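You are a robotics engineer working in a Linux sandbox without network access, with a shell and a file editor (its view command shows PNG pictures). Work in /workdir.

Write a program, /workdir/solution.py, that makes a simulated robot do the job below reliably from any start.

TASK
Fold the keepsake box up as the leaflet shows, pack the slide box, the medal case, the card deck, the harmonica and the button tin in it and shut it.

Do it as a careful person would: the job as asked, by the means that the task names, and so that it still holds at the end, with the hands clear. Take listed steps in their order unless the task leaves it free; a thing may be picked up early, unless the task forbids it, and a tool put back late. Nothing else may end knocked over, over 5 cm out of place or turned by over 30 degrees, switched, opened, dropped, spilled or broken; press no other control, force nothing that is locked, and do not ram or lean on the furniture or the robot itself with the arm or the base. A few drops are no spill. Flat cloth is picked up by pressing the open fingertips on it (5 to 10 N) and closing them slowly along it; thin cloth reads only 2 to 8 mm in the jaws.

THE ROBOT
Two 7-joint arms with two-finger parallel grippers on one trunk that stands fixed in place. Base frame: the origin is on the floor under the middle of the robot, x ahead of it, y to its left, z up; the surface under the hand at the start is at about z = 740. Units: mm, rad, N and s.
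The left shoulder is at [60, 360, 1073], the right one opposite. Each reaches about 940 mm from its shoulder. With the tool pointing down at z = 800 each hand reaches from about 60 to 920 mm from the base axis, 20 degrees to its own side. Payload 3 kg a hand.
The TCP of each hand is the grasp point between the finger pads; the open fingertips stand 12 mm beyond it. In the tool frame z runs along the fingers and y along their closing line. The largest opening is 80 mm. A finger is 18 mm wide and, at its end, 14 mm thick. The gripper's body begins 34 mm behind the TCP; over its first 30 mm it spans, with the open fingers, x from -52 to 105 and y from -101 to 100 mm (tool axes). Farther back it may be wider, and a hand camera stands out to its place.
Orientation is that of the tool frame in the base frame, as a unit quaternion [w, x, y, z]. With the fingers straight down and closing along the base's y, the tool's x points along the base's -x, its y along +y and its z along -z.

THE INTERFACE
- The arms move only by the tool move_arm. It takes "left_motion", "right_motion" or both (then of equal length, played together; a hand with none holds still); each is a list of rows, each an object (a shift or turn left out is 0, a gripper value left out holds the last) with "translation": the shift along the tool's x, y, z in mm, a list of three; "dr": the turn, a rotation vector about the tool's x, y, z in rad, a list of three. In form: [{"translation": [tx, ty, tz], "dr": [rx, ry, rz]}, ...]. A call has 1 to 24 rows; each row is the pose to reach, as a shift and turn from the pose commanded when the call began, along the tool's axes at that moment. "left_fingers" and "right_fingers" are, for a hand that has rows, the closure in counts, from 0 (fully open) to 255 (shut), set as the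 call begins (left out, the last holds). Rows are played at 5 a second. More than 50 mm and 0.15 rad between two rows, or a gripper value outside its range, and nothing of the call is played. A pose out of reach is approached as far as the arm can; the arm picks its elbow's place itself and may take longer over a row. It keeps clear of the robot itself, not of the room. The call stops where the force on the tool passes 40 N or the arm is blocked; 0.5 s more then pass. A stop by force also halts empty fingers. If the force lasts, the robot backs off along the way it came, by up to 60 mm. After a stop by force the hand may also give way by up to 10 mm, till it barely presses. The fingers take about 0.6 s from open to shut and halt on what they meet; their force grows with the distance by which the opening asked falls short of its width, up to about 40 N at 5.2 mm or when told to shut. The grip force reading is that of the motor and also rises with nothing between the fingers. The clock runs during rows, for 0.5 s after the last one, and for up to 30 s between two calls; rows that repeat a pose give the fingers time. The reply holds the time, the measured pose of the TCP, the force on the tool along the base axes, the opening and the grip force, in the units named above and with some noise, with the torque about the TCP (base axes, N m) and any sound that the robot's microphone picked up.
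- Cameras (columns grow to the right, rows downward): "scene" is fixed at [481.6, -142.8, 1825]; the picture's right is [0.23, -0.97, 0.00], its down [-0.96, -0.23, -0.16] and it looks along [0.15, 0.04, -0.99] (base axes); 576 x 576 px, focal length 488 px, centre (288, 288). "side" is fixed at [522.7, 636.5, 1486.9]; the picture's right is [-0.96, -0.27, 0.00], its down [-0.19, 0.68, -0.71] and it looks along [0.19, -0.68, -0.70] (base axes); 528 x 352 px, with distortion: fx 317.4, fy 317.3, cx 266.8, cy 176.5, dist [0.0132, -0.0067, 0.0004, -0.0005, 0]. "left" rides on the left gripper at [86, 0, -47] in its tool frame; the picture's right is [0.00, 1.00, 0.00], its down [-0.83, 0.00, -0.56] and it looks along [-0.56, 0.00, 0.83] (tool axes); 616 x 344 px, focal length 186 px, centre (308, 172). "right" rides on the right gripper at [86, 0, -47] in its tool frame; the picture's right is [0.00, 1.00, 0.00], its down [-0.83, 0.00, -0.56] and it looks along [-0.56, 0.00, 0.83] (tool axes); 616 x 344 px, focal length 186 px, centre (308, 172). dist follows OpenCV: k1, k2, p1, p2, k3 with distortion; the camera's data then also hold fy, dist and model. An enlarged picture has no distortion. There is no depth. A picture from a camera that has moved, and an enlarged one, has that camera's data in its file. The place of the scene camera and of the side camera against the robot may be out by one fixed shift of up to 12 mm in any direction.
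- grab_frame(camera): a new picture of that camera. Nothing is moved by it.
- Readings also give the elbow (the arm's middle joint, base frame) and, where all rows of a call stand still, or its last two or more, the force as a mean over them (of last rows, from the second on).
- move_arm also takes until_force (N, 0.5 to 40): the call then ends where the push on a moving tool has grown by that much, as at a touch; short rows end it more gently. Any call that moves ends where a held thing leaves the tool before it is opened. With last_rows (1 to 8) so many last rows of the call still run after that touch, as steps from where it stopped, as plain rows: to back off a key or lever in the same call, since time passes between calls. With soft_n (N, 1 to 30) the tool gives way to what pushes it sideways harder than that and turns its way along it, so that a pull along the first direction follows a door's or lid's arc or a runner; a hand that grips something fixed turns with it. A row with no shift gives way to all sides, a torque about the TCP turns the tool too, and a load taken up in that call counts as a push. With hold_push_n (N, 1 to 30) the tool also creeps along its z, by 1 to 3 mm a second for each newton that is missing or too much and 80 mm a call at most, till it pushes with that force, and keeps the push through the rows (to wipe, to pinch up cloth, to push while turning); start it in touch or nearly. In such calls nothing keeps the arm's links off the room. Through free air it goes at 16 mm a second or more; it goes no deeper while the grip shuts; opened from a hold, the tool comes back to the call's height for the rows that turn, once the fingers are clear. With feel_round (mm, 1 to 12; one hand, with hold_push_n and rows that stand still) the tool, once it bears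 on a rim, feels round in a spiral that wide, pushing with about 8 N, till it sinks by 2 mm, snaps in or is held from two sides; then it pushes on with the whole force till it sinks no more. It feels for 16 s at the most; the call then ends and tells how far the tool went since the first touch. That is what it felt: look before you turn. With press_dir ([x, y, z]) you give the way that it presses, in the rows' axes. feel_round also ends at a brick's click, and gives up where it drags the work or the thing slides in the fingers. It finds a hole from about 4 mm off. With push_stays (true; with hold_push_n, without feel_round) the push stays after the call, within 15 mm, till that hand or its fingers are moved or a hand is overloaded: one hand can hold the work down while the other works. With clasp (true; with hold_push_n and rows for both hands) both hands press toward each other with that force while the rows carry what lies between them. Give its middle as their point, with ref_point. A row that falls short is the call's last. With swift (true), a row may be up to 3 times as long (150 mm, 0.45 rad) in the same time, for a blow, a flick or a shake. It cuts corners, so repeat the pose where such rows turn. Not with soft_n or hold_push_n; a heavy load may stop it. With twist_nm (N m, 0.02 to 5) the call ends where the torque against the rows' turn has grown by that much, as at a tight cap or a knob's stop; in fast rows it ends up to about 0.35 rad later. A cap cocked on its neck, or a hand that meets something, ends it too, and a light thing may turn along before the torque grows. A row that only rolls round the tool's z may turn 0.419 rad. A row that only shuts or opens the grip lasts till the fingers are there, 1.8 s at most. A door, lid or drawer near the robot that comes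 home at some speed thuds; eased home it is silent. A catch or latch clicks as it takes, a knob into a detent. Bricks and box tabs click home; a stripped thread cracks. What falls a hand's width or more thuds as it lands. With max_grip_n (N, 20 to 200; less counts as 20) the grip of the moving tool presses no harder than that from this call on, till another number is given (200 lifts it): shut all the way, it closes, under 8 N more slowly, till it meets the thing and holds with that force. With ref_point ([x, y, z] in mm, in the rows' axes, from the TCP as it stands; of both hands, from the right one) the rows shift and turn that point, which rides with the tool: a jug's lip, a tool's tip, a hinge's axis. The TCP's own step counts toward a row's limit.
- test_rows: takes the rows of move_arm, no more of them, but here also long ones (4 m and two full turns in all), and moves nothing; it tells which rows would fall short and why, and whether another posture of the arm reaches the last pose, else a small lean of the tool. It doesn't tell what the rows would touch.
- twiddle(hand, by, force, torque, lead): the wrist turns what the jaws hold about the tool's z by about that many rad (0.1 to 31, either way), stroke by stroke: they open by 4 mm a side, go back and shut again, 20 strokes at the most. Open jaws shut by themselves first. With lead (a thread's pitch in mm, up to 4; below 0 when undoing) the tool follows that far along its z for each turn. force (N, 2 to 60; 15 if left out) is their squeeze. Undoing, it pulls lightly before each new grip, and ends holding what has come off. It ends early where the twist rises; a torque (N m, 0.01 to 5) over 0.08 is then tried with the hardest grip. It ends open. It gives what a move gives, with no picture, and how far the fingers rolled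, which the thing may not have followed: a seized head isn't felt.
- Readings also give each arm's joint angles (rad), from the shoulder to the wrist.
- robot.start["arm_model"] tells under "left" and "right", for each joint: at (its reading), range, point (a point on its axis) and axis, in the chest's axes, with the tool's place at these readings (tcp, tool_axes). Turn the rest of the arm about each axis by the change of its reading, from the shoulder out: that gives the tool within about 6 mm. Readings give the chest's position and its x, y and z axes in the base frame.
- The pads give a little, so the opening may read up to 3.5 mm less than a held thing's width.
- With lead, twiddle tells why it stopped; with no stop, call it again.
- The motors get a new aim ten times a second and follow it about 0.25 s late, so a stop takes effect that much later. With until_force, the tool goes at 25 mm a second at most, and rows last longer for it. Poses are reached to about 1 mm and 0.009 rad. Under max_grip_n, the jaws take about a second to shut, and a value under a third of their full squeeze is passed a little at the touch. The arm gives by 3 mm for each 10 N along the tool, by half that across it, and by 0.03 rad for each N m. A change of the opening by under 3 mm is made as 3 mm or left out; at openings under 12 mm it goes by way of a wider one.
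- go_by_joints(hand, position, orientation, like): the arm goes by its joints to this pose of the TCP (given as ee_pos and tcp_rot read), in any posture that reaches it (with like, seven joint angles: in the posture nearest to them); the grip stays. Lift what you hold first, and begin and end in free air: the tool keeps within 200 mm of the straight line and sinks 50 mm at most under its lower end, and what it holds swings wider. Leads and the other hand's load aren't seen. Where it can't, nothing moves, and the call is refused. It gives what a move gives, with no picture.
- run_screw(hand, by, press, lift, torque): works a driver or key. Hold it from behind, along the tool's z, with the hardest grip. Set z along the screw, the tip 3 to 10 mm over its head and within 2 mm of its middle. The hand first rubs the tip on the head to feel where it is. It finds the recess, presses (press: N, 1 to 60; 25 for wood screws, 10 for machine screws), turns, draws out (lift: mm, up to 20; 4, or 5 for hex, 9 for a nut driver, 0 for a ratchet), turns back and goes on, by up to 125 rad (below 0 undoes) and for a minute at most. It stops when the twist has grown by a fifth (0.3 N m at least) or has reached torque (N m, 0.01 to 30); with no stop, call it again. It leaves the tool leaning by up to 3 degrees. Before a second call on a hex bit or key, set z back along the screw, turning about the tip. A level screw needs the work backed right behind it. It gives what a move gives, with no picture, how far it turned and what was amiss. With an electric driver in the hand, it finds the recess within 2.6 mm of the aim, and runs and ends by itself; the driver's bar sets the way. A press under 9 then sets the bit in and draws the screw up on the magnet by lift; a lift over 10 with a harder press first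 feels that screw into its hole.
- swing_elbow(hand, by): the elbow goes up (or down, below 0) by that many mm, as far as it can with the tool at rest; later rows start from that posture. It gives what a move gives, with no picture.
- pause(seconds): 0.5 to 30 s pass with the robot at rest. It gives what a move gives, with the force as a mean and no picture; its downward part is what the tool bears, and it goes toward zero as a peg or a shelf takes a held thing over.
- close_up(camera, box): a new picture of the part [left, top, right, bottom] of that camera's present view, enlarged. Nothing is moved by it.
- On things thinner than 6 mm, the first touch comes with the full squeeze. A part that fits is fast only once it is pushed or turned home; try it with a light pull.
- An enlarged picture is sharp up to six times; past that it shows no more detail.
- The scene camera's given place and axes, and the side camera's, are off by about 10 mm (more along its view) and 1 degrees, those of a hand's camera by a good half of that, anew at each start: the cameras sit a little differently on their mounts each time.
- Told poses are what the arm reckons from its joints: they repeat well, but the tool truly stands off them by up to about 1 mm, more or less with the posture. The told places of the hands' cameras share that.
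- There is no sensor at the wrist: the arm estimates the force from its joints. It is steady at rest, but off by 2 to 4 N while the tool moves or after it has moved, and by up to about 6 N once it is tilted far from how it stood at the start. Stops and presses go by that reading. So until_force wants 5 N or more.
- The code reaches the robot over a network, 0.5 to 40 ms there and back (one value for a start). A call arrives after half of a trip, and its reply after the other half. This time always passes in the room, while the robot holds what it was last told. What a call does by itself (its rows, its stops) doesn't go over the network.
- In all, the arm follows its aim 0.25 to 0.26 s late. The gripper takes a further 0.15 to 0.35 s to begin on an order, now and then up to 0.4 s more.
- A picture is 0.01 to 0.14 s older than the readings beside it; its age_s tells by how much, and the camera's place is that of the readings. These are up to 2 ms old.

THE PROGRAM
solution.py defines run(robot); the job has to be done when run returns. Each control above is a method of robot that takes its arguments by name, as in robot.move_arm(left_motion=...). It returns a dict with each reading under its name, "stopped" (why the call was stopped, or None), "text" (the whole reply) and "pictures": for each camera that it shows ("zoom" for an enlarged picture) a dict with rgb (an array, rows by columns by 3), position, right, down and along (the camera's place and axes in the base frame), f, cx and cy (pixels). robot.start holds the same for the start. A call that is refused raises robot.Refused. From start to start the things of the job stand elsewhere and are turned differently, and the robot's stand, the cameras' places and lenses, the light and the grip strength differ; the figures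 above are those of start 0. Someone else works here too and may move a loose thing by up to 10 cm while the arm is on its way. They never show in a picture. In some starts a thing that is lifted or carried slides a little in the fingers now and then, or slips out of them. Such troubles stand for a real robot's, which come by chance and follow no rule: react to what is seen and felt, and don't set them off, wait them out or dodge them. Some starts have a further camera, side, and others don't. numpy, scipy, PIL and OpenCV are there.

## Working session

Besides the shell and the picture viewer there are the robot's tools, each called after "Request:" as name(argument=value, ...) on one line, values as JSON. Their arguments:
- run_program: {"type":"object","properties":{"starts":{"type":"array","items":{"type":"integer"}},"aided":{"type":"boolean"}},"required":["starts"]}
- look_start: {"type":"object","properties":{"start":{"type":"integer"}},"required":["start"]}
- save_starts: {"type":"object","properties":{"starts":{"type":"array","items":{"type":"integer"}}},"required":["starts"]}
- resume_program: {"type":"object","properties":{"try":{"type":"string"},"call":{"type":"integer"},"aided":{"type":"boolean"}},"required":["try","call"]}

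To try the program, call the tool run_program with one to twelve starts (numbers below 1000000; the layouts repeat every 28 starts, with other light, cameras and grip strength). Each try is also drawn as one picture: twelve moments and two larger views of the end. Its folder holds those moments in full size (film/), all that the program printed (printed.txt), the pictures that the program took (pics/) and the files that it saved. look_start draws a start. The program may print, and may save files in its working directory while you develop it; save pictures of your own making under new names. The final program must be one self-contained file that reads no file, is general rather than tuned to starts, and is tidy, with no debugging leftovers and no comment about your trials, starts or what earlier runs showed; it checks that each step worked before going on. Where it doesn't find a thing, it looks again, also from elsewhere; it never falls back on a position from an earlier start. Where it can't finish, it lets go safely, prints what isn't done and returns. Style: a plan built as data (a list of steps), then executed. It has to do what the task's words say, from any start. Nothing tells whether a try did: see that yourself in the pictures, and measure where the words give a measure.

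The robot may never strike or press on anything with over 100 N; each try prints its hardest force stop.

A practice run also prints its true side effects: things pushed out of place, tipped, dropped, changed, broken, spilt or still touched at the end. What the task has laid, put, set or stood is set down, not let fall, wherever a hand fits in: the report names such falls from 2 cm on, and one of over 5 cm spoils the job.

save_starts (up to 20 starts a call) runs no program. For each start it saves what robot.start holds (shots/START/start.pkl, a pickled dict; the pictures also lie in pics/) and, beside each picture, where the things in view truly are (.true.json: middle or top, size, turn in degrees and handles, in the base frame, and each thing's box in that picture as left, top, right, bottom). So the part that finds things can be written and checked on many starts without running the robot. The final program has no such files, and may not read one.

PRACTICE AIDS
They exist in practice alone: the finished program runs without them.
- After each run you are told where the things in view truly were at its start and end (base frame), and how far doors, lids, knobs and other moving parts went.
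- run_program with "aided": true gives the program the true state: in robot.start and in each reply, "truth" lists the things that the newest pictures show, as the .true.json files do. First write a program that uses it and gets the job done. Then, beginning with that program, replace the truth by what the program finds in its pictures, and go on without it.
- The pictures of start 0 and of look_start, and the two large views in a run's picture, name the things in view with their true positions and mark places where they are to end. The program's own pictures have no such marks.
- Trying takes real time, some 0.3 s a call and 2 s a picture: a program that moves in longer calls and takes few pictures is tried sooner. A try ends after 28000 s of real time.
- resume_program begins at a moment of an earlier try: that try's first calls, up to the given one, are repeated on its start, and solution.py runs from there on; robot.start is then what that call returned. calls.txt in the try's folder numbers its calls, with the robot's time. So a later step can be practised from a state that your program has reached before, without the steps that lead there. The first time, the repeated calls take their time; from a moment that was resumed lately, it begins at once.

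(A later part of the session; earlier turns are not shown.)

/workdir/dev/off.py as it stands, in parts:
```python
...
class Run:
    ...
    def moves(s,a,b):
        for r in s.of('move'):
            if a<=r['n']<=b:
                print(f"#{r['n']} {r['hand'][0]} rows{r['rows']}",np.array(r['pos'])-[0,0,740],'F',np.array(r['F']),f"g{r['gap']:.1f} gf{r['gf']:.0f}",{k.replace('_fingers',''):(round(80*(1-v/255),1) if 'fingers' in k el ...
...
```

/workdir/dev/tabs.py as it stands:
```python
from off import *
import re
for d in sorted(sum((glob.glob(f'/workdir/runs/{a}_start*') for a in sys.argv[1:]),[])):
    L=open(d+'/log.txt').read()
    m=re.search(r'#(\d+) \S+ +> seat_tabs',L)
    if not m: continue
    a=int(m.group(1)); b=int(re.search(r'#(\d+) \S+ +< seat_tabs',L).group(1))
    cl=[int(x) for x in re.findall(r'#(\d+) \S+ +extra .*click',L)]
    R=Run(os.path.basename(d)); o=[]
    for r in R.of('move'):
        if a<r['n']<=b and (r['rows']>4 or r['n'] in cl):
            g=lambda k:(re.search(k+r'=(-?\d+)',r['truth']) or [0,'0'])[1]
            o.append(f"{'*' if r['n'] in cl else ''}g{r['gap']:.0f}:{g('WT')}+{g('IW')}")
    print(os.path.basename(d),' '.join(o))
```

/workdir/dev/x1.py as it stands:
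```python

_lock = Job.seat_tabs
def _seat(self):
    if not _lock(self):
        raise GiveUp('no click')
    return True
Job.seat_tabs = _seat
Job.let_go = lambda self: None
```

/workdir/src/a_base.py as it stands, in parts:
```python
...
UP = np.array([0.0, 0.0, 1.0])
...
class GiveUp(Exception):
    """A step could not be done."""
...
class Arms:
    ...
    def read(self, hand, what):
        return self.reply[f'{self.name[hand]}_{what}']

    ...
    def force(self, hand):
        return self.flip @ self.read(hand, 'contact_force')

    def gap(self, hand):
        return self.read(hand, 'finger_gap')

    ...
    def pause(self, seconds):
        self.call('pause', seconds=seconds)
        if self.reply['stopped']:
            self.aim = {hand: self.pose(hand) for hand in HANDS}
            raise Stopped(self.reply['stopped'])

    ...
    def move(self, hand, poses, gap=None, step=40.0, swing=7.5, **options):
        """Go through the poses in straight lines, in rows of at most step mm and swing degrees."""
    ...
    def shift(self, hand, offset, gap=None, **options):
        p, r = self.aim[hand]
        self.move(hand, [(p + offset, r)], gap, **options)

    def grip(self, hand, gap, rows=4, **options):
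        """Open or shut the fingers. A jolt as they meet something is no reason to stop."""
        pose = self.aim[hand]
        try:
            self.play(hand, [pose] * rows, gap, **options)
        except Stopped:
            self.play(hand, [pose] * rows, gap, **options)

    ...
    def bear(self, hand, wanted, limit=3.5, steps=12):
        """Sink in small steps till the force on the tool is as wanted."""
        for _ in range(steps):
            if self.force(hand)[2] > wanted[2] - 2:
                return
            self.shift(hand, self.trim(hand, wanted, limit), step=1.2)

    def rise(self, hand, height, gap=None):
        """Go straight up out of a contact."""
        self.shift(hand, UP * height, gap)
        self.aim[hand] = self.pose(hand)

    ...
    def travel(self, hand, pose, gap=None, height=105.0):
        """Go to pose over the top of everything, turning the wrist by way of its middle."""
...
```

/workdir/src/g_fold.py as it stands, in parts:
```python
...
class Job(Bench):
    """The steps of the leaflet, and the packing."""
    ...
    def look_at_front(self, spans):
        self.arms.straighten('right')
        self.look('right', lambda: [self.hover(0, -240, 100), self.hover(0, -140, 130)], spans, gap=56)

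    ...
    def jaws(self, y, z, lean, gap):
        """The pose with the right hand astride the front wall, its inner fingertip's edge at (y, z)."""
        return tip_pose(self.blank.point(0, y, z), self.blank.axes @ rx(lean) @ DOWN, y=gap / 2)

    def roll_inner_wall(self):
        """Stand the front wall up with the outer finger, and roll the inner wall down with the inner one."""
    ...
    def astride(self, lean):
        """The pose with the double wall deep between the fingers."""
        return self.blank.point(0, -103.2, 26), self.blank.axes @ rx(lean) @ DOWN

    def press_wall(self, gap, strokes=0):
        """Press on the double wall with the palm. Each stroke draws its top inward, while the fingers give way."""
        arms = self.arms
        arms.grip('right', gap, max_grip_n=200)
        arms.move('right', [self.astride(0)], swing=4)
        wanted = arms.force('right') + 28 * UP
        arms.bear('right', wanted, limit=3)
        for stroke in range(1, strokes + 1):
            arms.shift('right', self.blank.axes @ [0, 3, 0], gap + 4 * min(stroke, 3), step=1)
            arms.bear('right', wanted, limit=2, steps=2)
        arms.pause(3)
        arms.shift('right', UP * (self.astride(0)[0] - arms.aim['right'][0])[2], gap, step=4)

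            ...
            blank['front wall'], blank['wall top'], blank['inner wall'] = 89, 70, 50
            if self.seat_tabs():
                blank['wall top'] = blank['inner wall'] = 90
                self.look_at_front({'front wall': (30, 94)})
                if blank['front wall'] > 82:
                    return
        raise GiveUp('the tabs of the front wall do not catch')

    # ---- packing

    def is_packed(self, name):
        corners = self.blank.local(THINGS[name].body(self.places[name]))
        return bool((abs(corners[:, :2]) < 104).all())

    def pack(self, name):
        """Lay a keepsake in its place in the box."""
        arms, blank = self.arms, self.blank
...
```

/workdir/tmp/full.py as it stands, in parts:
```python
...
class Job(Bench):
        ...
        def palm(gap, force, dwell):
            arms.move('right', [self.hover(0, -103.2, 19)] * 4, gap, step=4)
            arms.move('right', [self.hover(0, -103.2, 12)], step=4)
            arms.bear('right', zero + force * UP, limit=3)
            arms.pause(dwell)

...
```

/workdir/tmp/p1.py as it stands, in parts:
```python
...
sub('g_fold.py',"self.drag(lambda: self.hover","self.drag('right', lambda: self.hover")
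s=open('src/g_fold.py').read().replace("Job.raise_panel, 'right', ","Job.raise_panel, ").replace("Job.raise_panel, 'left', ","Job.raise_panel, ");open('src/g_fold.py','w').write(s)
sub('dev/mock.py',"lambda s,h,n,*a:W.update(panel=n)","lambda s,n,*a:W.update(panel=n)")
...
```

```bash
cd /workdir/dev; python3 -c "
from off import *
R=Run('095_start9')
R.moves(660,698)
" | cut -c1-230; python3 tabs.py 090 095
```

```text
#660 r rows2 [ 592.6 -131.8   25.9] F [ 0.4  0.3 -1.6] g13.3 gf2 {'right': 15.1} T 594 -30 -1 tilt1 FW=90 WT=68 IW=107 NS=89 nfe=90 FS=89 ffe=90 
#661 r rows4 [ 592.2 -130.9   26. ] F [ 1.4  0.6 -2.2] g9.3 gf6 {'max_grip_n': 200, 'right': 10.0} T 593 -28 0 FW=90 WT=66 IW=114 NS=89 nfe=90 FS=89 ffe=90 
#662 r rows1 [ 595.6 -135.5   25.8] F [ 0.5  2.1 -3.1] g9.3 gf6 {} T 596 -32 0 FW=90 WT=66 IW=114 NS=89 nfe=90 FS=89 ffe=90 
#663 r rows3 [ 595.4 -135.5   23.4] F [ 1.   0.3 -0.6] g9.3 gf6 {} T 596 -32 0 FW=90 WT=66 IW=114 NS=89 nfe=90 FS=89 ffe=90 
#664 r rows3 [ 595.  -135.7   23.3] F [-0.7 -0.5  5.9] g9.3 gf7 {} T 596 -32 0 FW=90 WT=66 IW=114 NS=89 nfe=90 FS=89 ffe=90 
#665 r rows3 [ 595.2 -135.8   22.1] F [0.1 0.4 8.6] g9.3 gf6 {} T 596 -32 0 FW=90 WT=66 IW=114 NS=89 nfe=90 FS=89 ffe=90 
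#666 r rows3 [ 595.3 -135.8   22. ] F [ 0.3  0.2 14.9] g9.3 gf7 {} T 596 -32 0 FW=90 WT=67 IW=113 NS=89 nfe=90 FS=89 ffe=90 
#667 r rows3 [ 595.3 -135.8   21.6] F [ 0.3  0.5 20.4] g9.3 gf7 {} T 596 -32 0 FW=90 WT=70 IW=110 NS=89 nfe=90 FS=89 ffe=90 
#668 r rows2 [ 595.2 -136.1   21.7] F [-0.6  0.1 22.9] g9.3 gf7 {} T 596 -32 0 FW=90 WT=72 IW=108 NS=89 nfe=90 FS=89 ffe=90 
#669 r rows1 [ 595.2 -136.1   21.7] F [ 1.8  1.4 22.3] g9.3 gf7 {} T 596 -32 0 FW=90 WT=73 IW=108 NS=89 nfe=90 FS=89 ffe=90 
#670 r rows1 [ 595.2 -136.1   21.6] F [ 1.   1.  24.5] g9.3 gf7 {} T 596 -32 0 FW=90 WT=74 IW=106 NS=89 nfe=90 FS=89 ffe=90 
#672 r rows5 [ 591.8 -138.3   25.6] F [-0.2  1.7 -1.4] g9.3 gf8 {'right': 10.0} T 592 -35 0 tilt1 FW=90 WT=76 IW=104 NS=89 nfe=90 FS=89 ffe=90 
#673 r rows4 [ 591.9 -138.3   25.6] F [-0.1  1.7 -0.8] g12.5 gf0 {'max_grip_n': 200, 'right': 12.9} T 592 -36 0 FW=90 WT=71 IW=108 NS=89 nfe=90 FS=89 ffe=90 
#674 r rows1 [ 595.1 -135.4   25.7] F [-0.5 -0.2 -0.2] g12.5 gf0 {} T 594 -33 0 FW=90 WT=71 IW=108 NS=89 nfe=90 FS=89 ffe=90 
#675 r rows3 [ 595.6 -135.2   23.1] F [0.1 0.2 0.3] g12.5 gf0 {} T 594 -33 0 FW=90 WT=71 IW=108 NS=89 nfe=90 FS=89 ffe=90 
#676 r rows3 [ 594.8 -135.5   21.9] F [-1.   0.   4.8] g12.5 gf0 {} T 594 -33 0 FW=90 WT=71 IW=108 NS=89 nfe=90 FS=89 ffe=90 
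#677 r rows3 [ 594.9 -135.5   21.9] F [-0.5  0.3  8.8] g12.5 gf0 {} T 594 -33 0 FW=90 WT=71 IW=108 NS=89 nfe=90 FS=89 ffe=90 
#678 r rows3 [ 594.9 -135.    21.4] F [-0.3  0.2 14.6] g12.5 gf0 {} T 594 -33 0 FW=90 WT=76 IW=103 NS=89 nfe=90 FS=89 ffe=90 
#679 r rows3 [ 594.9 -134.9   20.9] F [ 0.   0.3 19.8] g12.8 gf2 {} T 594 -33 0 FW=90 WT=80 IW=99 NS=89 nfe=90 FS=89 ffe=90 
#680 r rows3 [ 595.  -134.9   20.9] F [-2.5 -0.8 25.3] g12.8 gf2 {} T 594 -33 0 FW=90 WT=80 IW=99 NS=89 nfe=90 FS=89 ffe=90 
#681 r rows1 [ 595.  -134.9   20.9] F [ 0.3  0.4 24.3] g12.8 gf2 {} T 594 -33 0 FW=90 WT=80 IW=99 NS=89 nfe=90 FS=89 ffe=90 
#682 r rows1 [ 595.  -134.9   20.9] F [-0.6  0.1 26.7] g12.8 gf2 {} T 594 -33 0 FW=90 WT=80 IW=99 NS=89 nfe=90 FS=89 ffe=90 
#684 r rows5 [ 591.4 -137.    25.9] F [-0.2  1.2 -3.1] g12.5 gf0 {'right': 12.9} T 592 -34 0 FW=90 WT=80 IW=99 NS=89 nfe=90 FS=89 ffe=90 
#685 r rows4 [ 591.4 -136.9   25.9] F [-0.1  1.2 -3.1] g32.5 gf0 {'max_grip_n': 200, 'right': 32.0} T 592 -34 0 FW=90 WT=80 IW=99 NS=89 nfe=90 FS=89 ffe=90 
#686 r rows1 [ 595.3 -135.    25.9] F [-0.6  0.1 -3.4] g32.5 gf0 {} T 592 -34 0 FW=90 WT=80 IW=99 NS=89 nfe=90 FS=89 ffe=90 
#687 r rows3 [ 595.3 -134.9   23.8] F [ 0.4  0.4 -1.8] g32.5 gf0 {} T 592 -34 0 FW=90 WT=80 IW=99 NS=89 nfe=90 FS=89 ffe=90 
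#688 r rows3 [ 594.3 -135.6   21. ] F [0.1 0.8 0.7] g32.5 gf0 {} T 592 -34 0 FW=90 WT=80 IW=99 NS=89 nfe=90 FS=89 ffe=90 
#689 r rows3 [ 594.5 -135.5   21. ] F [0.8 0.9 5.4] g32.5 gf0 {} T 592 -34 0 FW=90 WT=80 IW=99 NS=89 nfe=90 FS=89 ffe=90 
#690 r rows3 [ 594.7 -135.3   20.9] F [-2.4 -0.1 12. ] g32.5 gf0 {} T 592 -34 0 FW=90 WT=80 IW=99 NS=89 nfe=90 FS=89 ffe=90 
#691 r rows3 [ 594.7 -135.1   20.8] F [ 0.2  0.8 17.1] g32.5 gf0 {} T 592 -34 0 FW=90 WT=80 IW=99 NS=89 nfe=90 FS=89 ffe=90 
#692 r rows2 [ 594.4 -134.7   20.6] F [-2.3  1.5 21.9] g32.5 gf0 {} T 592 -34 0 FW=90 WT=80 IW=99 NS=89 nfe=90 FS=89 ffe=90 
#693 r rows1 [ 594.4 -134.2   20.5] F [-1.4  0.1 23.8] g32.5 gf0 {} T 592 -34 0 FW=90 WT=81 IW=98 NS=89 nfe=90 FS=89 ffe=91 
#695 r rows5 [ 592.1 -136.7   25.9] F [ 1.2 -0.6 -1.5] g32.5 gf0 {'right': 32.0} T 591 -35 0 FW=90 WT=81 IW=98 NS=89 nfe=90 FS=89 ffe=90 
#696 r rows2 [ 591.6 -136.3   96.3] F [-0.6 -0.3 -2.8] g32.5 gf0 {} T 591 -35 0 FW=90 WT=81 IW=98 NS=89 nfe=90 FS=89 ffe=90 
#697 r rows4 [ 595.  -272.   110.6] F [-0.8 -0.2  0.7] g55.4 gf0 {'right': 55.8} T 591 -35 0 FW=90 WT=81 IW=98 nbe=86 ffe=90 fbe=86 
090_start0 g36:98+52 g23:80+85 *g12:81+100 g32:90+89
090_start1 g35:98+52 g12:70+110 *g12:80+101 g32:90+89
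090_start2 g36:98+51 g27:94+66 g12:71+109 *g12:80+100 g32:90+89
090_start3 g36:98+52 g28:94+65 g24:82+81 g12:71+109 *g12:80+100 g32:90+89
090_start4 g36:98+51 g24:81+83 *g12:80+100 g32:90+89
090_start40 g36:98+52 g28:96+63 g23:80+84 *g12:80+100 g32:90+89
090_start6 g36:97+55 g26:88+72 g12:72+108 *g12:80+100 g32:90+89
090_start7 g35:97+55 g24:80+84 *g12:80+100 g32:90+89
090_start8 g36:98+53 g26:92+69 g12:78+102 *g12:82+98 g32:91+88
090_start9 g34:19+130 g24:33+129 g12:59+120 g11:60+119 g11:61+119 g11:61+119
095_start9 g34:19+129 g25:32+129 g12:58+121 g12:60+119 g12:61+119 g12:61+119 g13:70+105 g10:68+111 g13:68+107 g12:69+111 g12:64+116 g12:64+116 g11:64+115 g11:64+115 g13:70+105 g9:76+104 *g13:80+99 g12:80+99 g32:81+98
```

```bash
cd /workdir; cat dev/ed.py; cat dev/x1.py; python3 - <<'E'
import re
p='src/g_fold.py'; s=open(p).read()
old=s[s.index("    def press_wall(self"):s.index("    # ---- packing")]
new='''    def press_wall(self, gap, strokes=0, force=28):
        """Press on the double wall with the palm. Each stroke draws its top inward, while the fingers give way."""
        arms = self.arms
        arms.grip('right', gap, max_grip_n=200)
        arms.move('right', [self.astride(0)], swing=4)
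        wanted = arms.force('right') + force * UP
        arms.bear('right', wanted, limit=3)
        for stroke in range(1, strokes + 1):
            arms.shift('right', self.blank.axes @ [0, 3, 0], gap + 4 * min(stroke, 3), step=1)
            arms.bear('right', wanted, limit=2, steps=2)
        arms.pause(3)
        arms.shift('right', UP * (self.astride(0)[0] - arms.aim['right'][0])[2], gap, step=4)

    def seat_tabs(self):
        """Pinch the double wall and rock the hand, which works the tabs into their slots, till they click."""
        arms = self.arms
        arms.move('right', [self.jaws(-78, 14, -12, 35)], gap=35, step=8, swing=3.5)
        for _ in range(4):
            arms.move('right', [self.astride(-12)] * 5, gap=0, step=3, max_grip_n=24)
            for _ in range(4):
                if not arms.clicks:
                    arms.move('right', [self.astride(lean) for lean in (3, 3, -12, -12)], swing=2)
            if not arms.clicks and arms.gap('right') > 14:
                self.press_wall(arms.gap('right') + 6, strokes=6)
            elif not arms.clicks:
                self.press_wall(15, strokes=2)
                self.press_wall(10)
                self.press_wall(13)
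            if arms.clicks:
                self.press_wall(32, strokes=2, force=33)
                break
        else:
            arms.grip('right', 80)
        arms.rise('right', 70)

    def lock_front(self):
        """Roll the inner wall over the ears, and press its tabs into their slots."""
        arms, blank = self.arms, self.blank
        for attempt in range(5):
            if attempt or not self.holder:
                self.look_at_front({'front wall': (30, 94), 'inner wall': (0, 110)})
            if blank['front wall'] < 82:
                arms.clicks = 0
                self.roll_inner_wall()
            else:
                arms.travel('right', self.jaws(-70, 30, 0, 50), gap=50)
            blank['front wall'], blank['wall top'], blank['inner wall'] = 89, 70, 50
            self.seat_tabs()
            if arms.clicks:
                blank['wall top'] = blank['inner wall'] = 90
                self.look_at_front({'front wall': (30, 94)})
                if blank['front wall'] > 82:
                    return
        raise GiveUp('the tabs of the front wall do not catch')

'''
s=s.replace(old,new); open(p,'w').write(s)
open('dev/x1.py','w').write('''

_lock = Job.seat_tabs
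def _seat(self):
    _lock(self)
    if not self.arms.clicks:
        raise GiveUp('no click')
Job.seat_tabs = _seat
Job.let_go = lambda self: None
''')
E
python3 dev/mk.py resume=090_start9:13 until="raise the far wing" extra=x1.py
```

```text
def sub(f,old,new,count=1):
    p='/workdir/src/'+f if '/' not in f else f
    s=open(p).read()
    assert s.count(old)>=1, ('missing',f,old[:70])
    assert count!=1 or s.count(old)==1, ('ambiguous',f,old[:70])
    open(p,'w').write(s.replace(old,new))
def between(f,start,end,new):
    p='/workdir/src/'+f if '/' not in f else f
    s=open(p).read(); a=s.index(start); b=s.index(end,a+1) if end else len(s)
    open(p,'w').write(s[:a]+new+s[b:])


_lock = Job.seat_tabs
def _seat(self):
    if not _lock(self):
        raise GiveUp('no click')
    return True
Job.seat_tabs = _seat
Job.let_go = lambda self: None
resume 090_start9 call 585 roll the inner wall into its slots
```

Request:
resume_program(try="090_start9", call=585, aided=true)

```text
start 9: the program ran to its end; ended at 961 s after 117 calls; force stops 0; side effects: none; picture: runs/096_start9/film.png
truly, at the start (base frame, mm): keepsake box middle [686.0, -140.0, 741.0], turned 17.0 degrees; slide box middle [682.0, 366.0, 750.0], turned 25.0 degrees; keepsake box inside top [685.0, -138.0, 743.0], turned 17.0 degrees; medal case middle [798.0, 274.0, 750.0], turned -54.0 degrees; card deck middle [608.0, -513.0, 749.0], turned -35.0 degrees; harmonica middle [704.0, -427.0, 749.0], turned 4.0 degrees; button tin middle [855.0, -440.0, 750.0], turned 39.0 degrees; keepsake box left front ear middle [604.0, -304.0, 741.0], turned to -0.0 degrees (shut 90.0, open 0.0); keepsake box lid middle [608.0, 107.0, 741.0], turned to 0.0 degrees (shut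 90.0, open 0.0); keepsake box left side middle [564.0, -178.0, 741.0], turned to 0.0 degrees (shut 90.0, open 0.0); keepsake box lid flap middle [572.0, 224.0, 741.0], turned to 0.0 degrees (shut 90.0, open 0.0); keepsake box right lid wing middle [719.0, 146.0, 741.0], turned to 0.0 degrees (shut 90.0, open 0.0); keepsake box left lid wing middle [495.0, 76.0, 741.0], turned to 0.0 degrees (shut 90.0, open 0.0); keepsake box back wall middle [646.0, -14.0, 741.0], turned to -0.0 degrees (shut 90.0, open 0.0); keepsake box right back ear middle [767.0, 24.0, 741.0], turned to 0.0 degrees (shut 90.0, open 0.0); keepsake box left back ear middle [525.0, -52.0, 741.0], turned to 0.0 degrees (shut 90.0, open 0.0)
truly, at the end (base frame, mm): keepsake box middle [589.0, -31.0, 742.0], turned 0.0 degrees; slide box middle [680.0, 470.0, 750.0], turned 1.0 degrees; keepsake box inside top [589.0, -29.0, 743.0], turned 0.0 degrees; medal case middle [803.0, 410.0, 750.0], turned 0.0 degrees; card deck middle [608.0, -513.0, 749.0], turned -35.0 degrees; harmonica middle [704.0, -427.0, 749.0], turned 4.0 degrees; button tin middle [855.0, -440.0, 750.0], turned 39.0 degrees; keepsake box wall top middle [588.0, -134.0, 793.0], turned to 87.6 degrees (shut 90.0, open 0.0); keepsake box front wall middle [588.0, -138.0, 767.0], turned to 89.4 degrees (shut 90.0, open 0.0); keepsake box inner wall middle [588.0, -131.0, 768.0], turned to 91.6 degrees (shut 90.0, open 0.0); keepsake box lid middle [590.0, 228.0, 741.0], turned to 0.0 degrees (shut 90.0, open 0.0); keepsake box right front ear middle [661.0, -135.0, 767.0], turned to 89.6 degrees (shut 90.0, open 0.0); keepsake box back wall middle [590.0, 101.0, 742.0], turned to -0.0 degrees (shut 90.0, open 0.0); keepsake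 box left front ear middle [516.0, -134.0, 767.0], turned to 89.6 degrees (shut 90.0, open 0.0); keepsake box right back ear middle [663.0, 74.0, 767.0], turned to 85.9 degrees (shut 90.0, open 0.0); keepsake box left back ear middle [516.0, 75.0, 767.0], turned to 86.3 degrees (shut 90.0, open 0.0)
truly, parts that move: keepsake box left front ear turns from 90 (shut) to 0 (open) degrees: -0 at the start, -0 to 90.2 on the way, 89.6 at the end; keepsake box lid turns from 90 (shut) to 0 (open) degrees: 0 at the start, 0 to 0.4 on the way, 0 at the end; keepsake box left side turns from 90 (shut) to 0 (open) degrees: 0 at the start, 0 to 89.5 on the way, 89.5 at the end; keepsake box lid flap turns from 90 (shut) to 0 (open) degrees: 0 at the start, 0 to 0 on the way, 0 at the end; keepsake box right lid wing turns from 90 (shut) to 0 (open) degrees: 0 at the start, 0 to 0.3 on the way, 0.3 at the end; keepsake box left lid wing turns from 90 (shut) to 0 (open) degrees: 0 at the start, 0 to 0 on the way, -0 at the end; keepsake box back wall turns from 90 (shut) to 0 (open) degrees: -0 at the start, -0.5 to 1.6 on the way, -0 at the end; keepsake box right back ear turns from 90 (shut) to 0 (open) degrees: 0 at the start, 0 to 86.6 on the way, 85.9 at the end
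until raise the far wing call 702 t 961 real 319
```

```bash
cd /workdir/dev; python3 -c "
from off import *
R=Run('096_start9')
R.moves(678,710)
" | cut -c1-200
```

```text
#678 r rows1 [ 595.6 -135.2   20.7] F [-1.4 -1.7 25. ] g13.6 gf1 {} T 592 -34 0 FW=90 WT=80 IW=99 NS=90 nfe=90 FS=89 ffe=90 
#679 r rows1 [ 595.6 -135.2   20.6] F [ 0.6 -0.9 26.4] g13.6 gf1 {} T 592 -34 0 FW=90 WT=80 IW=99 NS=90 nfe=90 FS=89 ffe=90 
#681 r rows5 [ 591.9 -137.4   25.7] F [ 0.6 -0.4 -2.5] g13.3 gf0 {'right': 12.9} T 591 -34 0 FW=90 WT=81 IW=98 NS=90 nfe=90 FS=89 ffe=90 
#682 r rows4 [ 592.  -137.4   25.7] F [ 0.6 -0.4 -2.4] g32.2 gf0 {'max_grip_n': 200, 'right': 32.0} T 591 -34 0 FW=90 WT=81 IW=98 NS=90 nfe=90 FS=89 ffe=90 
#683 r rows1 [ 595.4 -135.8   26. ] F [-0.1 -0.7 -1.2] g32.2 gf0 {} T 591 -34 0 FW=90 WT=81 IW=98 NS=90 nfe=90 FS=89 ffe=90 
#684 r rows3 [ 595.4 -135.8   23.4] F [-0.4  0.   0.5] g32.2 gf0 {} T 591 -34 0 FW=90 WT=81 IW=98 NS=90 nfe=90 FS=89 ffe=90 
#685 r rows3 [ 594.4 -136.    20.8] F [ 0.6 -0.1  2. ] g32.2 gf0 {} T 591 -34 0 FW=90 WT=81 IW=98 NS=90 nfe=90 FS=89 ffe=90 
#686 r rows3 [ 594.5 -135.9   20.8] F [ 1.3 -0.1  6. ] g32.2 gf0 {} T 591 -34 0 FW=90 WT=81 IW=98 NS=90 nfe=90 FS=89 ffe=90 
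#687 r rows3 [ 594.7 -135.6   20.6] F [-1.8 -0.9 13.2] g32.2 gf0 {} T 591 -34 0 FW=90 WT=81 IW=98 NS=90 nfe=90 FS=89 ffe=90 
#688 r rows3 [ 594.9 -135.2   20.6] F [-3.4 -1.  18.9] g32.2 gf0 {} T 591 -34 0 FW=90 WT=81 IW=98 NS=90 nfe=90 FS=89 ffe=90 
#689 r rows3 [ 594.9 -135.1   20.6] F [-0.5 -0.4 24.2] g32.2 gf0 {} T 591 -34 0 FW=90 WT=81 IW=98 NS=90 nfe=90 FS=89 ffe=90 
#690 r rows2 [ 594.8 -134.8   19.9] F [-0.8 -0.1 26.8] g32.2 gf0 {} T 591 -34 0 FW=90 WT=88 IW=92 NS=90 nfe=90 FS=89 ffe=90 
#691 r rows2 [ 594.8 -134.8   19.9] F [ 0.2 -0.3 30.5] g32.2 gf0 {} T 591 -34 0 FW=90 WT=88 IW=92 NS=90 nfe=90 FS=89 ffe=90 
#692 r rows3 [ 594.8 -134.6   19.9] F [-0.7 -5.2 31.5] g36.2 gf0 {'right': 36.1} T 591 -34 0 FW=90 WT=88 IW=92 NS=90 nfe=90 FS=89 ffe=90 
#693 r rows3 [ 594.8 -134.6   19.8] F [ -3.9 -13.   33.4] g40.3 gf0 {'right': 39.8} T 591 -34 0 FW=91 WT=89 IW=92 NS=90 nfe=90 FS=89 ffe=90 
#695 r rows6 [ 590.5 -131.7   26.4] F [ 0.2 -0.9 -2.7] g32.2 gf0 {'right': 32.0} T 589 -31 0 FW=89 WT=88 IW=92 NS=90 nfe=90 FS=89 ffe=90 
#696 r rows2 [ 590.6 -131.5   96.1] F [ 1.3 -0.2 -0.8] g32.2 gf0 {} T 589 -31 0 FW=89 WT=88 IW=92 nfe=90 FS=89 ffe=90 fbe=86 
#697 r rows4 [ 595.2 -271.4  111.6] F [ 1.7  0.6 -0.8] g56.3 gf0 {'right': 55.8} T 589 -31 0 FW=89 WT=88 IW=92 nbe=86 fbe=86 
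#700 r rows3 [ 595.7 -172.3  141.7] F [-0.2 -0.6 -1.5] g56.3 gf0 {'right': 55.8} T 589 -31 0 FW=89 WT=88 IW=92 nfe=90 nbe=86 ffe=90 fbe=86 
```

```bash
cd /workdir; sed -i 's/self.press_wall(32, strokes=2, force=33)/self.press_wall(32, force=33)/' src/g_fold.py; python3 dev/mk.py; timeout 500 python3 dev/mock.py 1:545 2>&1 | tail -3
```

```text
1 edge 545.0 time 1249
   ('crease the back wall', 'near') -59 [625.0, 132.0, 1019.0]
   ('bring the lid down and tuck its flap in', 'near') -47 [692.0, -121.0, 999.0]
```

Request:
run_program(starts=[1,0,9,3,32,40,34,36,11,13,10,33], aided=true)

```text
start 1: the program ran to its end; ended at 1651 s after 1170 calls; force stops 0; side effects: none; picture: runs/097_start1/film.png
truly, at the start (base frame, mm): keepsake box middle [689.0, -36.0, 741.0], turned 12.0 degrees; slide box middle [917.0, 278.0, 750.0], turned 58.0 degrees; keepsake box inside top [689.0, -34.0, 743.0], turned 12.0 degrees; medal case middle [760.0, 401.0, 750.0], turned 126.0 degrees; card deck middle [915.0, -325.0, 749.0], turned -56.0 degrees; harmonica middle [703.0, -341.0, 749.0], turned 74.0 degrees; button tin middle [820.0, -409.0, 750.0], turned 87.0 degrees; keepsake box lid middle [635.0, 217.0, 741.0], turned to 0.0 degrees (shut 90.0, open 0.0); keepsake box left lid wing middle [520.0, 196.0, 741.0], turned to 0.0 degrees (shut 90.0, open 0.0); keepsake box lid flap middle [610.0, 337.0, 741.0], turned to 0.0 degrees (shut 90.0, open 0.0); keepsake box back wall middle [662.0, 93.0, 741.0], turned to -0.0 degrees (shut 90.0, open 0.0); keepsake box right lid wing middle [749.0, 245.0, 741.0], turned to 0.0 degrees (shut 90.0, open 0.0); keepsake box left back ear middle [538.0, 66.0, 741.0], turned to 0.0 degrees (shut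 90.0, open 0.0); keepsake box right back ear middle [786.0, 119.0, 741.0], turned to 0.0 degrees (shut 90.0, open 0.0); keepsake box left side middle [565.0, -63.0, 741.0], turned to 0.0 degrees (shut 90.0, open 0.0); keepsake box right side middle [814.0, -10.0, 741.0], turned to 0.0 degrees (shut 90.0, open 0.0)
truly, at the end (base frame, mm): keepsake box middle [658.0, -213.0, 741.0], turned 0.0 degrees; slide box middle [695.0, -253.0, 753.0], turned -90.0 degrees; keepsake box inside top [658.0, -212.0, 743.0], turned 0.0 degrees; medal case middle [700.0, -170.0, 753.0], turned 89.0 degrees; card deck middle [618.0, -249.0, 752.0], turned 0.0 degrees; harmonica middle [624.0, -144.0, 752.0], turned -1.0 degrees; button tin middle [617.0, -187.0, 753.0], turned 177.0 degrees; keepsake box left front ear middle [585.0, -316.0, 767.0], turned to 89.6 degrees (shut 90.0, open 0.0); keepsake box left side middle [556.0, -213.0, 767.0], turned to 89.4 degrees (shut 90.0, open 0.0); keepsake box left lid wing middle [562.0, -209.0, 771.0], turned to 93.3 degrees (shut 90.0, open 0.0); keepsake box wall top middle [657.0, -317.0, 793.0], turned to 90.1 degrees (shut 90.0, open 0.0); keepsake box front wall middle [657.0, -320.0, 767.0], turned to 89.4 degrees (shut 90.0, open 0.0); keepsake box inner wall middle [657.0, -313.0, 767.0], turned to 89.1 degrees (shut 90.0, open 0.0); keepsake box lid flap middle [657.0, -309.0, 769.0], turned to 86.8 degrees (shut 90.0, open 0.0); keepsake box lid middle [658.0, -206.0, 792.0], turned to 93.0 degrees (shut 90.0, open 0.0); keepsake box left back ear middle [585.0, -109.0, 767.0], turned to 89.4 degrees (shut 90.0, open 0.0)
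truly, parts that move: keepsake box lid turns from 90 (shut) to 0 (open) degrees: 0 at the start, -1.4 to 93 on the way, 93 at the end; keepsake box left lid wing turns from 90 (shut) to 0 (open) degrees: 0 at the start, 0 to 160.3 on the way, 93.3 at the end; keepsake box lid flap turns from 90 (shut) to 0 (open) degrees: 0 at the start, 0 to 103.9 on the way, 86.8 at the end; keepsake box back wall turns from 90 (shut) to 0 (open) degrees: -0 at the start, -0.3 to 90.5 on the way, 87.6 at the end; keepsake box right lid wing turns from 90 (shut) to 0 (open) degrees: 0 at the start, 0 to 164.1 on the way, 95.7 at the end; keepsake box left back ear turns from 90 (shut) to 0 (open) degrees: 0 at the start, -75.4 to 152.6 on the way, 89.4 at the end; keepsake box right back ear turns from 90 (shut) to 0 (open) degrees: 0 at the start, -77.7 to 149.8 on the way, 89.5 at the end; keepsake box left side turns from 90 (shut) to 0 (open) degrees: 0 at the start, 0 to 161.3 on the way, 89.4 at the end
DONE call 1170 t 1651 real 2184

start 0: the program ran to its end; ended at 1677 s after 1279 calls; force stops 3, the hardest at 43 N; side effects: none; picture: runs/097_start0/film.png
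truly, at the start (base frame, mm): keepsake box middle [678.0, -171.0, 741.0], turned 12.0 degrees; slide box middle [614.0, 346.0, 750.0], turned 165.0 degrees; keepsake box inside top [678.0, -169.0, 743.0], turned 12.0 degrees; medal case middle [750.0, 326.0, 750.0], turned -110.0 degrees; card deck middle [568.0, -459.0, 749.0], turned -84.0 degrees; harmonica middle [729.0, -497.0, 749.0], turned 48.0 degrees; button tin middle [844.0, -459.0, 750.0], turned 35.0 degrees; keepsake box left lid wing middle [510.0, 63.0, 741.0], turned to 0.0 degrees (shut 90.0, open 0.0); keepsake box lid middle [626.0, 83.0, 741.0], turned to 0.0 degrees (shut 90.0, open 0.0); keepsake box left back ear middle [527.0, -68.0, 741.0], turned to 0.0 degrees (shut 90.0, open 0.0); keepsake box back wall middle [652.0, -41.0, 741.0], turned to -0.0 degrees (shut 90.0, open 0.0); keepsake box lid flap middle [601.0, 203.0, 741.0], turned to 0.0 degrees (shut 90.0, open 0.0); keepsake box right lid wing middle [740.0, 110.0, 741.0], turned to 0.0 degrees (shut 90.0, open 0.0); keepsake box left front ear middle [581.0, -326.0, 741.0], turned to -0.0 degrees (shut 90.0, open 0.0); keepsake box left side middle [554.0, -197.0, 741.0], turned to 0.0 degrees (shut 90.0, open 0.0); keepsake box right back ear middle [776.0, -16.0, 741.0], turned to 0.0 degrees (shut 90.0, open 0.0)
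truly, at the end (base frame, mm): keepsake box middle [621.0, -219.0, 741.0], turned 0.0 degrees; slide box middle [659.0, -255.0, 753.0], turned 90.0 degrees; keepsake box inside top [621.0, -217.0, 743.0], turned 0.0 degrees; medal case middle [665.0, -174.0, 753.0], turned 90.0 degrees; card deck middle [582.0, -256.0, 752.0], turned 179.0 degrees; harmonica middle [588.0, -150.0, 752.0], turned -1.0 degrees; button tin middle [581.0, -194.0, 753.0], turned 125.0 degrees; keepsake box left front ear middle [549.0, -322.0, 766.0], turned to 89.6 degrees (shut 90.0, open 0.0); keepsake box left side middle [520.0, -218.0, 767.0], turned to 91.0 degrees (shut 90.0, open 0.0); keepsake box left lid wing middle [525.0, -214.0, 771.0], turned to 91.9 degrees (shut 90.0, open 0.0); keepsake box wall top middle [621.0, -322.0, 793.0], turned to 88.7 degrees (shut 90.0, open 0.0); keepsake box front wall middle [621.0, -325.0, 767.0], turned to 89.4 degrees (shut 90.0, open 0.0); keepsake box inner wall middle [621.0, -318.0, 768.0], turned to 90.5 degrees (shut 90.0, open 0.0); keepsake box lid flap middle [621.0, -314.0, 768.0], turned to 86.5 degrees (shut 90.0, open 0.0); keepsake box lid middle [622.0, -212.0, 791.0], turned to 93.2 degrees (shut 90.0, open 0.0); keepsake box right front ear middle [693.0, -322.0, 767.0], turned to 89.6 degrees (shut 90.0, open 0.0)
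truly, parts that move: keepsake box left lid wing turns from 90 (shut) to 0 (open) degrees: 0 at the start, 0 to 156.6 on the way, 91.9 at the end; keepsake box lid turns from 90 (shut) to 0 (open) degrees: 0 at the start, -1.5 to 93.2 on the way, 93.2 at the end; keepsake box left back ear turns from 90 (shut) to 0 (open) degrees: 0 at the start, -76.5 to 151.1 on the way, 89.5 at the end; keepsake box back wall turns from 90 (shut) to 0 (open) degrees: -0 at the start, -0.3 to 90.5 on the way, 87.6 at the end; keepsake box lid flap turns from 90 (shut) to 0 (open) degrees: 0 at the start, 0 to 104.1 on the way, 86.5 at the end; keepsake box right lid wing turns from 90 (shut) to 0 (open) degrees: 0 at the start, 0 to 166.5 on the way, 97.6 at the end; keepsake box left front ear turns from 90 (shut) to 0 (open) degrees: -0 at the start, -76.1 to 143.1 on the way, 89.6 at the end; keepsake box left side turns from 90 (shut) to 0 (open) degrees: 0 at the start, 0 to 161.6 on the way, 91 at the end
DONE call 1279 t 1677 real 2185

start 9: the program ran to its end; ended at 1753 s after 1332 calls; force stops 4, the hardest at 47 N; side effects: none; picture: runs/097_start9/film.png
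truly, at the start (base frame, mm): keepsake box middle [686.0, -140.0, 741.0], turned 17.0 degrees; slide box middle [682.0, 366.0, 750.0], turned 25.0 degrees; keepsake box inside top [685.0, -138.0, 743.0], turned 17.0 degrees; medal case middle [798.0, 274.0, 750.0], turned -54.0 degrees; card deck middle [608.0, -513.0, 749.0], turned -35.0 degrees; harmonica middle [704.0, -427.0, 749.0], turned 4.0 degrees; button tin middle [855.0, -440.0, 750.0], turned 39.0 degrees; keepsake box left front ear middle [604.0, -304.0, 741.0], turned to -0.0 degrees (shut 90.0, open 0.0); keepsake box lid middle [608.0, 107.0, 741.0], turned to 0.0 degrees (shut 90.0, open 0.0); keepsake box left side middle [564.0, -178.0, 741.0], turned to 0.0 degrees (shut 90.0, open 0.0); keepsake box lid flap middle [572.0, 224.0, 741.0], turned to 0.0 degrees (shut 90.0, open 0.0); keepsake box right lid wing middle [719.0, 146.0, 741.0], turned to 0.0 degrees (shut 90.0, open 0.0); keepsake box left lid wing middle [495.0, 76.0, 741.0], turned to 0.0 degrees (shut 90.0, open 0.0); keepsake box back wall middle [646.0, -14.0, 741.0], turned to -0.0 degrees (shut 90.0, open 0.0); keepsake box right back ear middle [767.0, 24.0, 741.0], turned to 0.0 degrees (shut 90.0, open 0.0); keepsake box left back ear middle [525.0, -52.0, 741.0], turned to 0.0 degrees (shut 90.0, open 0.0)
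truly, at the end (base frame, mm): keepsake box middle [618.0, -216.0, 741.0], turned -1.0 degrees; slide box middle [655.0, -254.0, 753.0], turned -91.0 degrees; keepsake box inside top [618.0, -214.0, 743.0], turned -1.0 degrees; medal case middle [662.0, -172.0, 753.0], turned -91.0 degrees; card deck middle [576.0, -252.0, 752.0], turned -1.0 degrees; harmonica middle [586.0, -144.0, 752.0], turned -2.0 degrees; button tin middle [578.0, -190.0, 753.0], turned 129.0 degrees; keepsake box left front ear middle [543.0, -318.0, 767.0], turned to 89.6 degrees (shut 90.0, open 0.0); keepsake box left side middle [516.0, -214.0, 767.0], turned to 89.4 degrees (shut 90.0, open 0.0); keepsake box left lid wing middle [522.0, -210.0, 771.0], turned to 93.1 degrees (shut 90.0, open 0.0); keepsake box wall top middle [616.0, -319.0, 793.0], turned to 84.9 degrees (shut 90.0, open 0.0); keepsake box front wall middle [616.0, -323.0, 767.0], turned to 89.5 degrees (shut 90.0, open 0.0); keepsake box inner wall middle [616.0, -316.0, 768.0], turned to 94.2 degrees (shut 90.0, open 0.0); keepsake box lid flap middle [616.0, -311.0, 769.0], turned to 86.7 degrees (shut 90.0, open 0.0); keepsake box lid middle [618.0, -209.0, 791.0], turned to 93.0 degrees (shut 90.0, open 0.0); keepsake box right front ear middle [688.0, -321.0, 767.0], turned to 89.6 degrees (shut 90.0, open 0.0)
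truly, parts that move: keepsake box left front ear turns from 90 (shut) to 0 (open) degrees: -0 at the start, -73.7 to 144.5 on the way, 89.6 at the end; keepsake box lid turns from 90 (shut) to 0 (open) degrees: 0 at the start, -1.3 to 93 on the way, 93 at the end; keepsake box left side turns from 90 (shut) to 0 (open) degrees: 0 at the start, 0 to 160.9 on the way, 89.4 at the end; keepsake box lid flap turns from 90 (shut) to 0 (open) degrees: 0 at the start, 0 to 103.5 on the way, 86.7 at the end; keepsake box right lid wing turns from 90 (shut) to 0 (open) degrees: 0 at the start, 0 to 164.4 on the way, 95.6 at the end; keepsake box left lid wing turns from 90 (shut) to 0 (open) degrees: 0 at the start, 0 to 159.7 on the way, 93.1 at the end; keepsake box back wall turns from 90 (shut) to 0 (open) degrees: -0 at the start, -1.9 to 90.5 on the way, 87.6 at the end; keepsake box right back ear turns from 90 (shut) to 0 (open) degrees: 0 at the start, -77.1 to 150.5 on the way, 89.4 at the end
DONE call 1332 t 1752 real 2247

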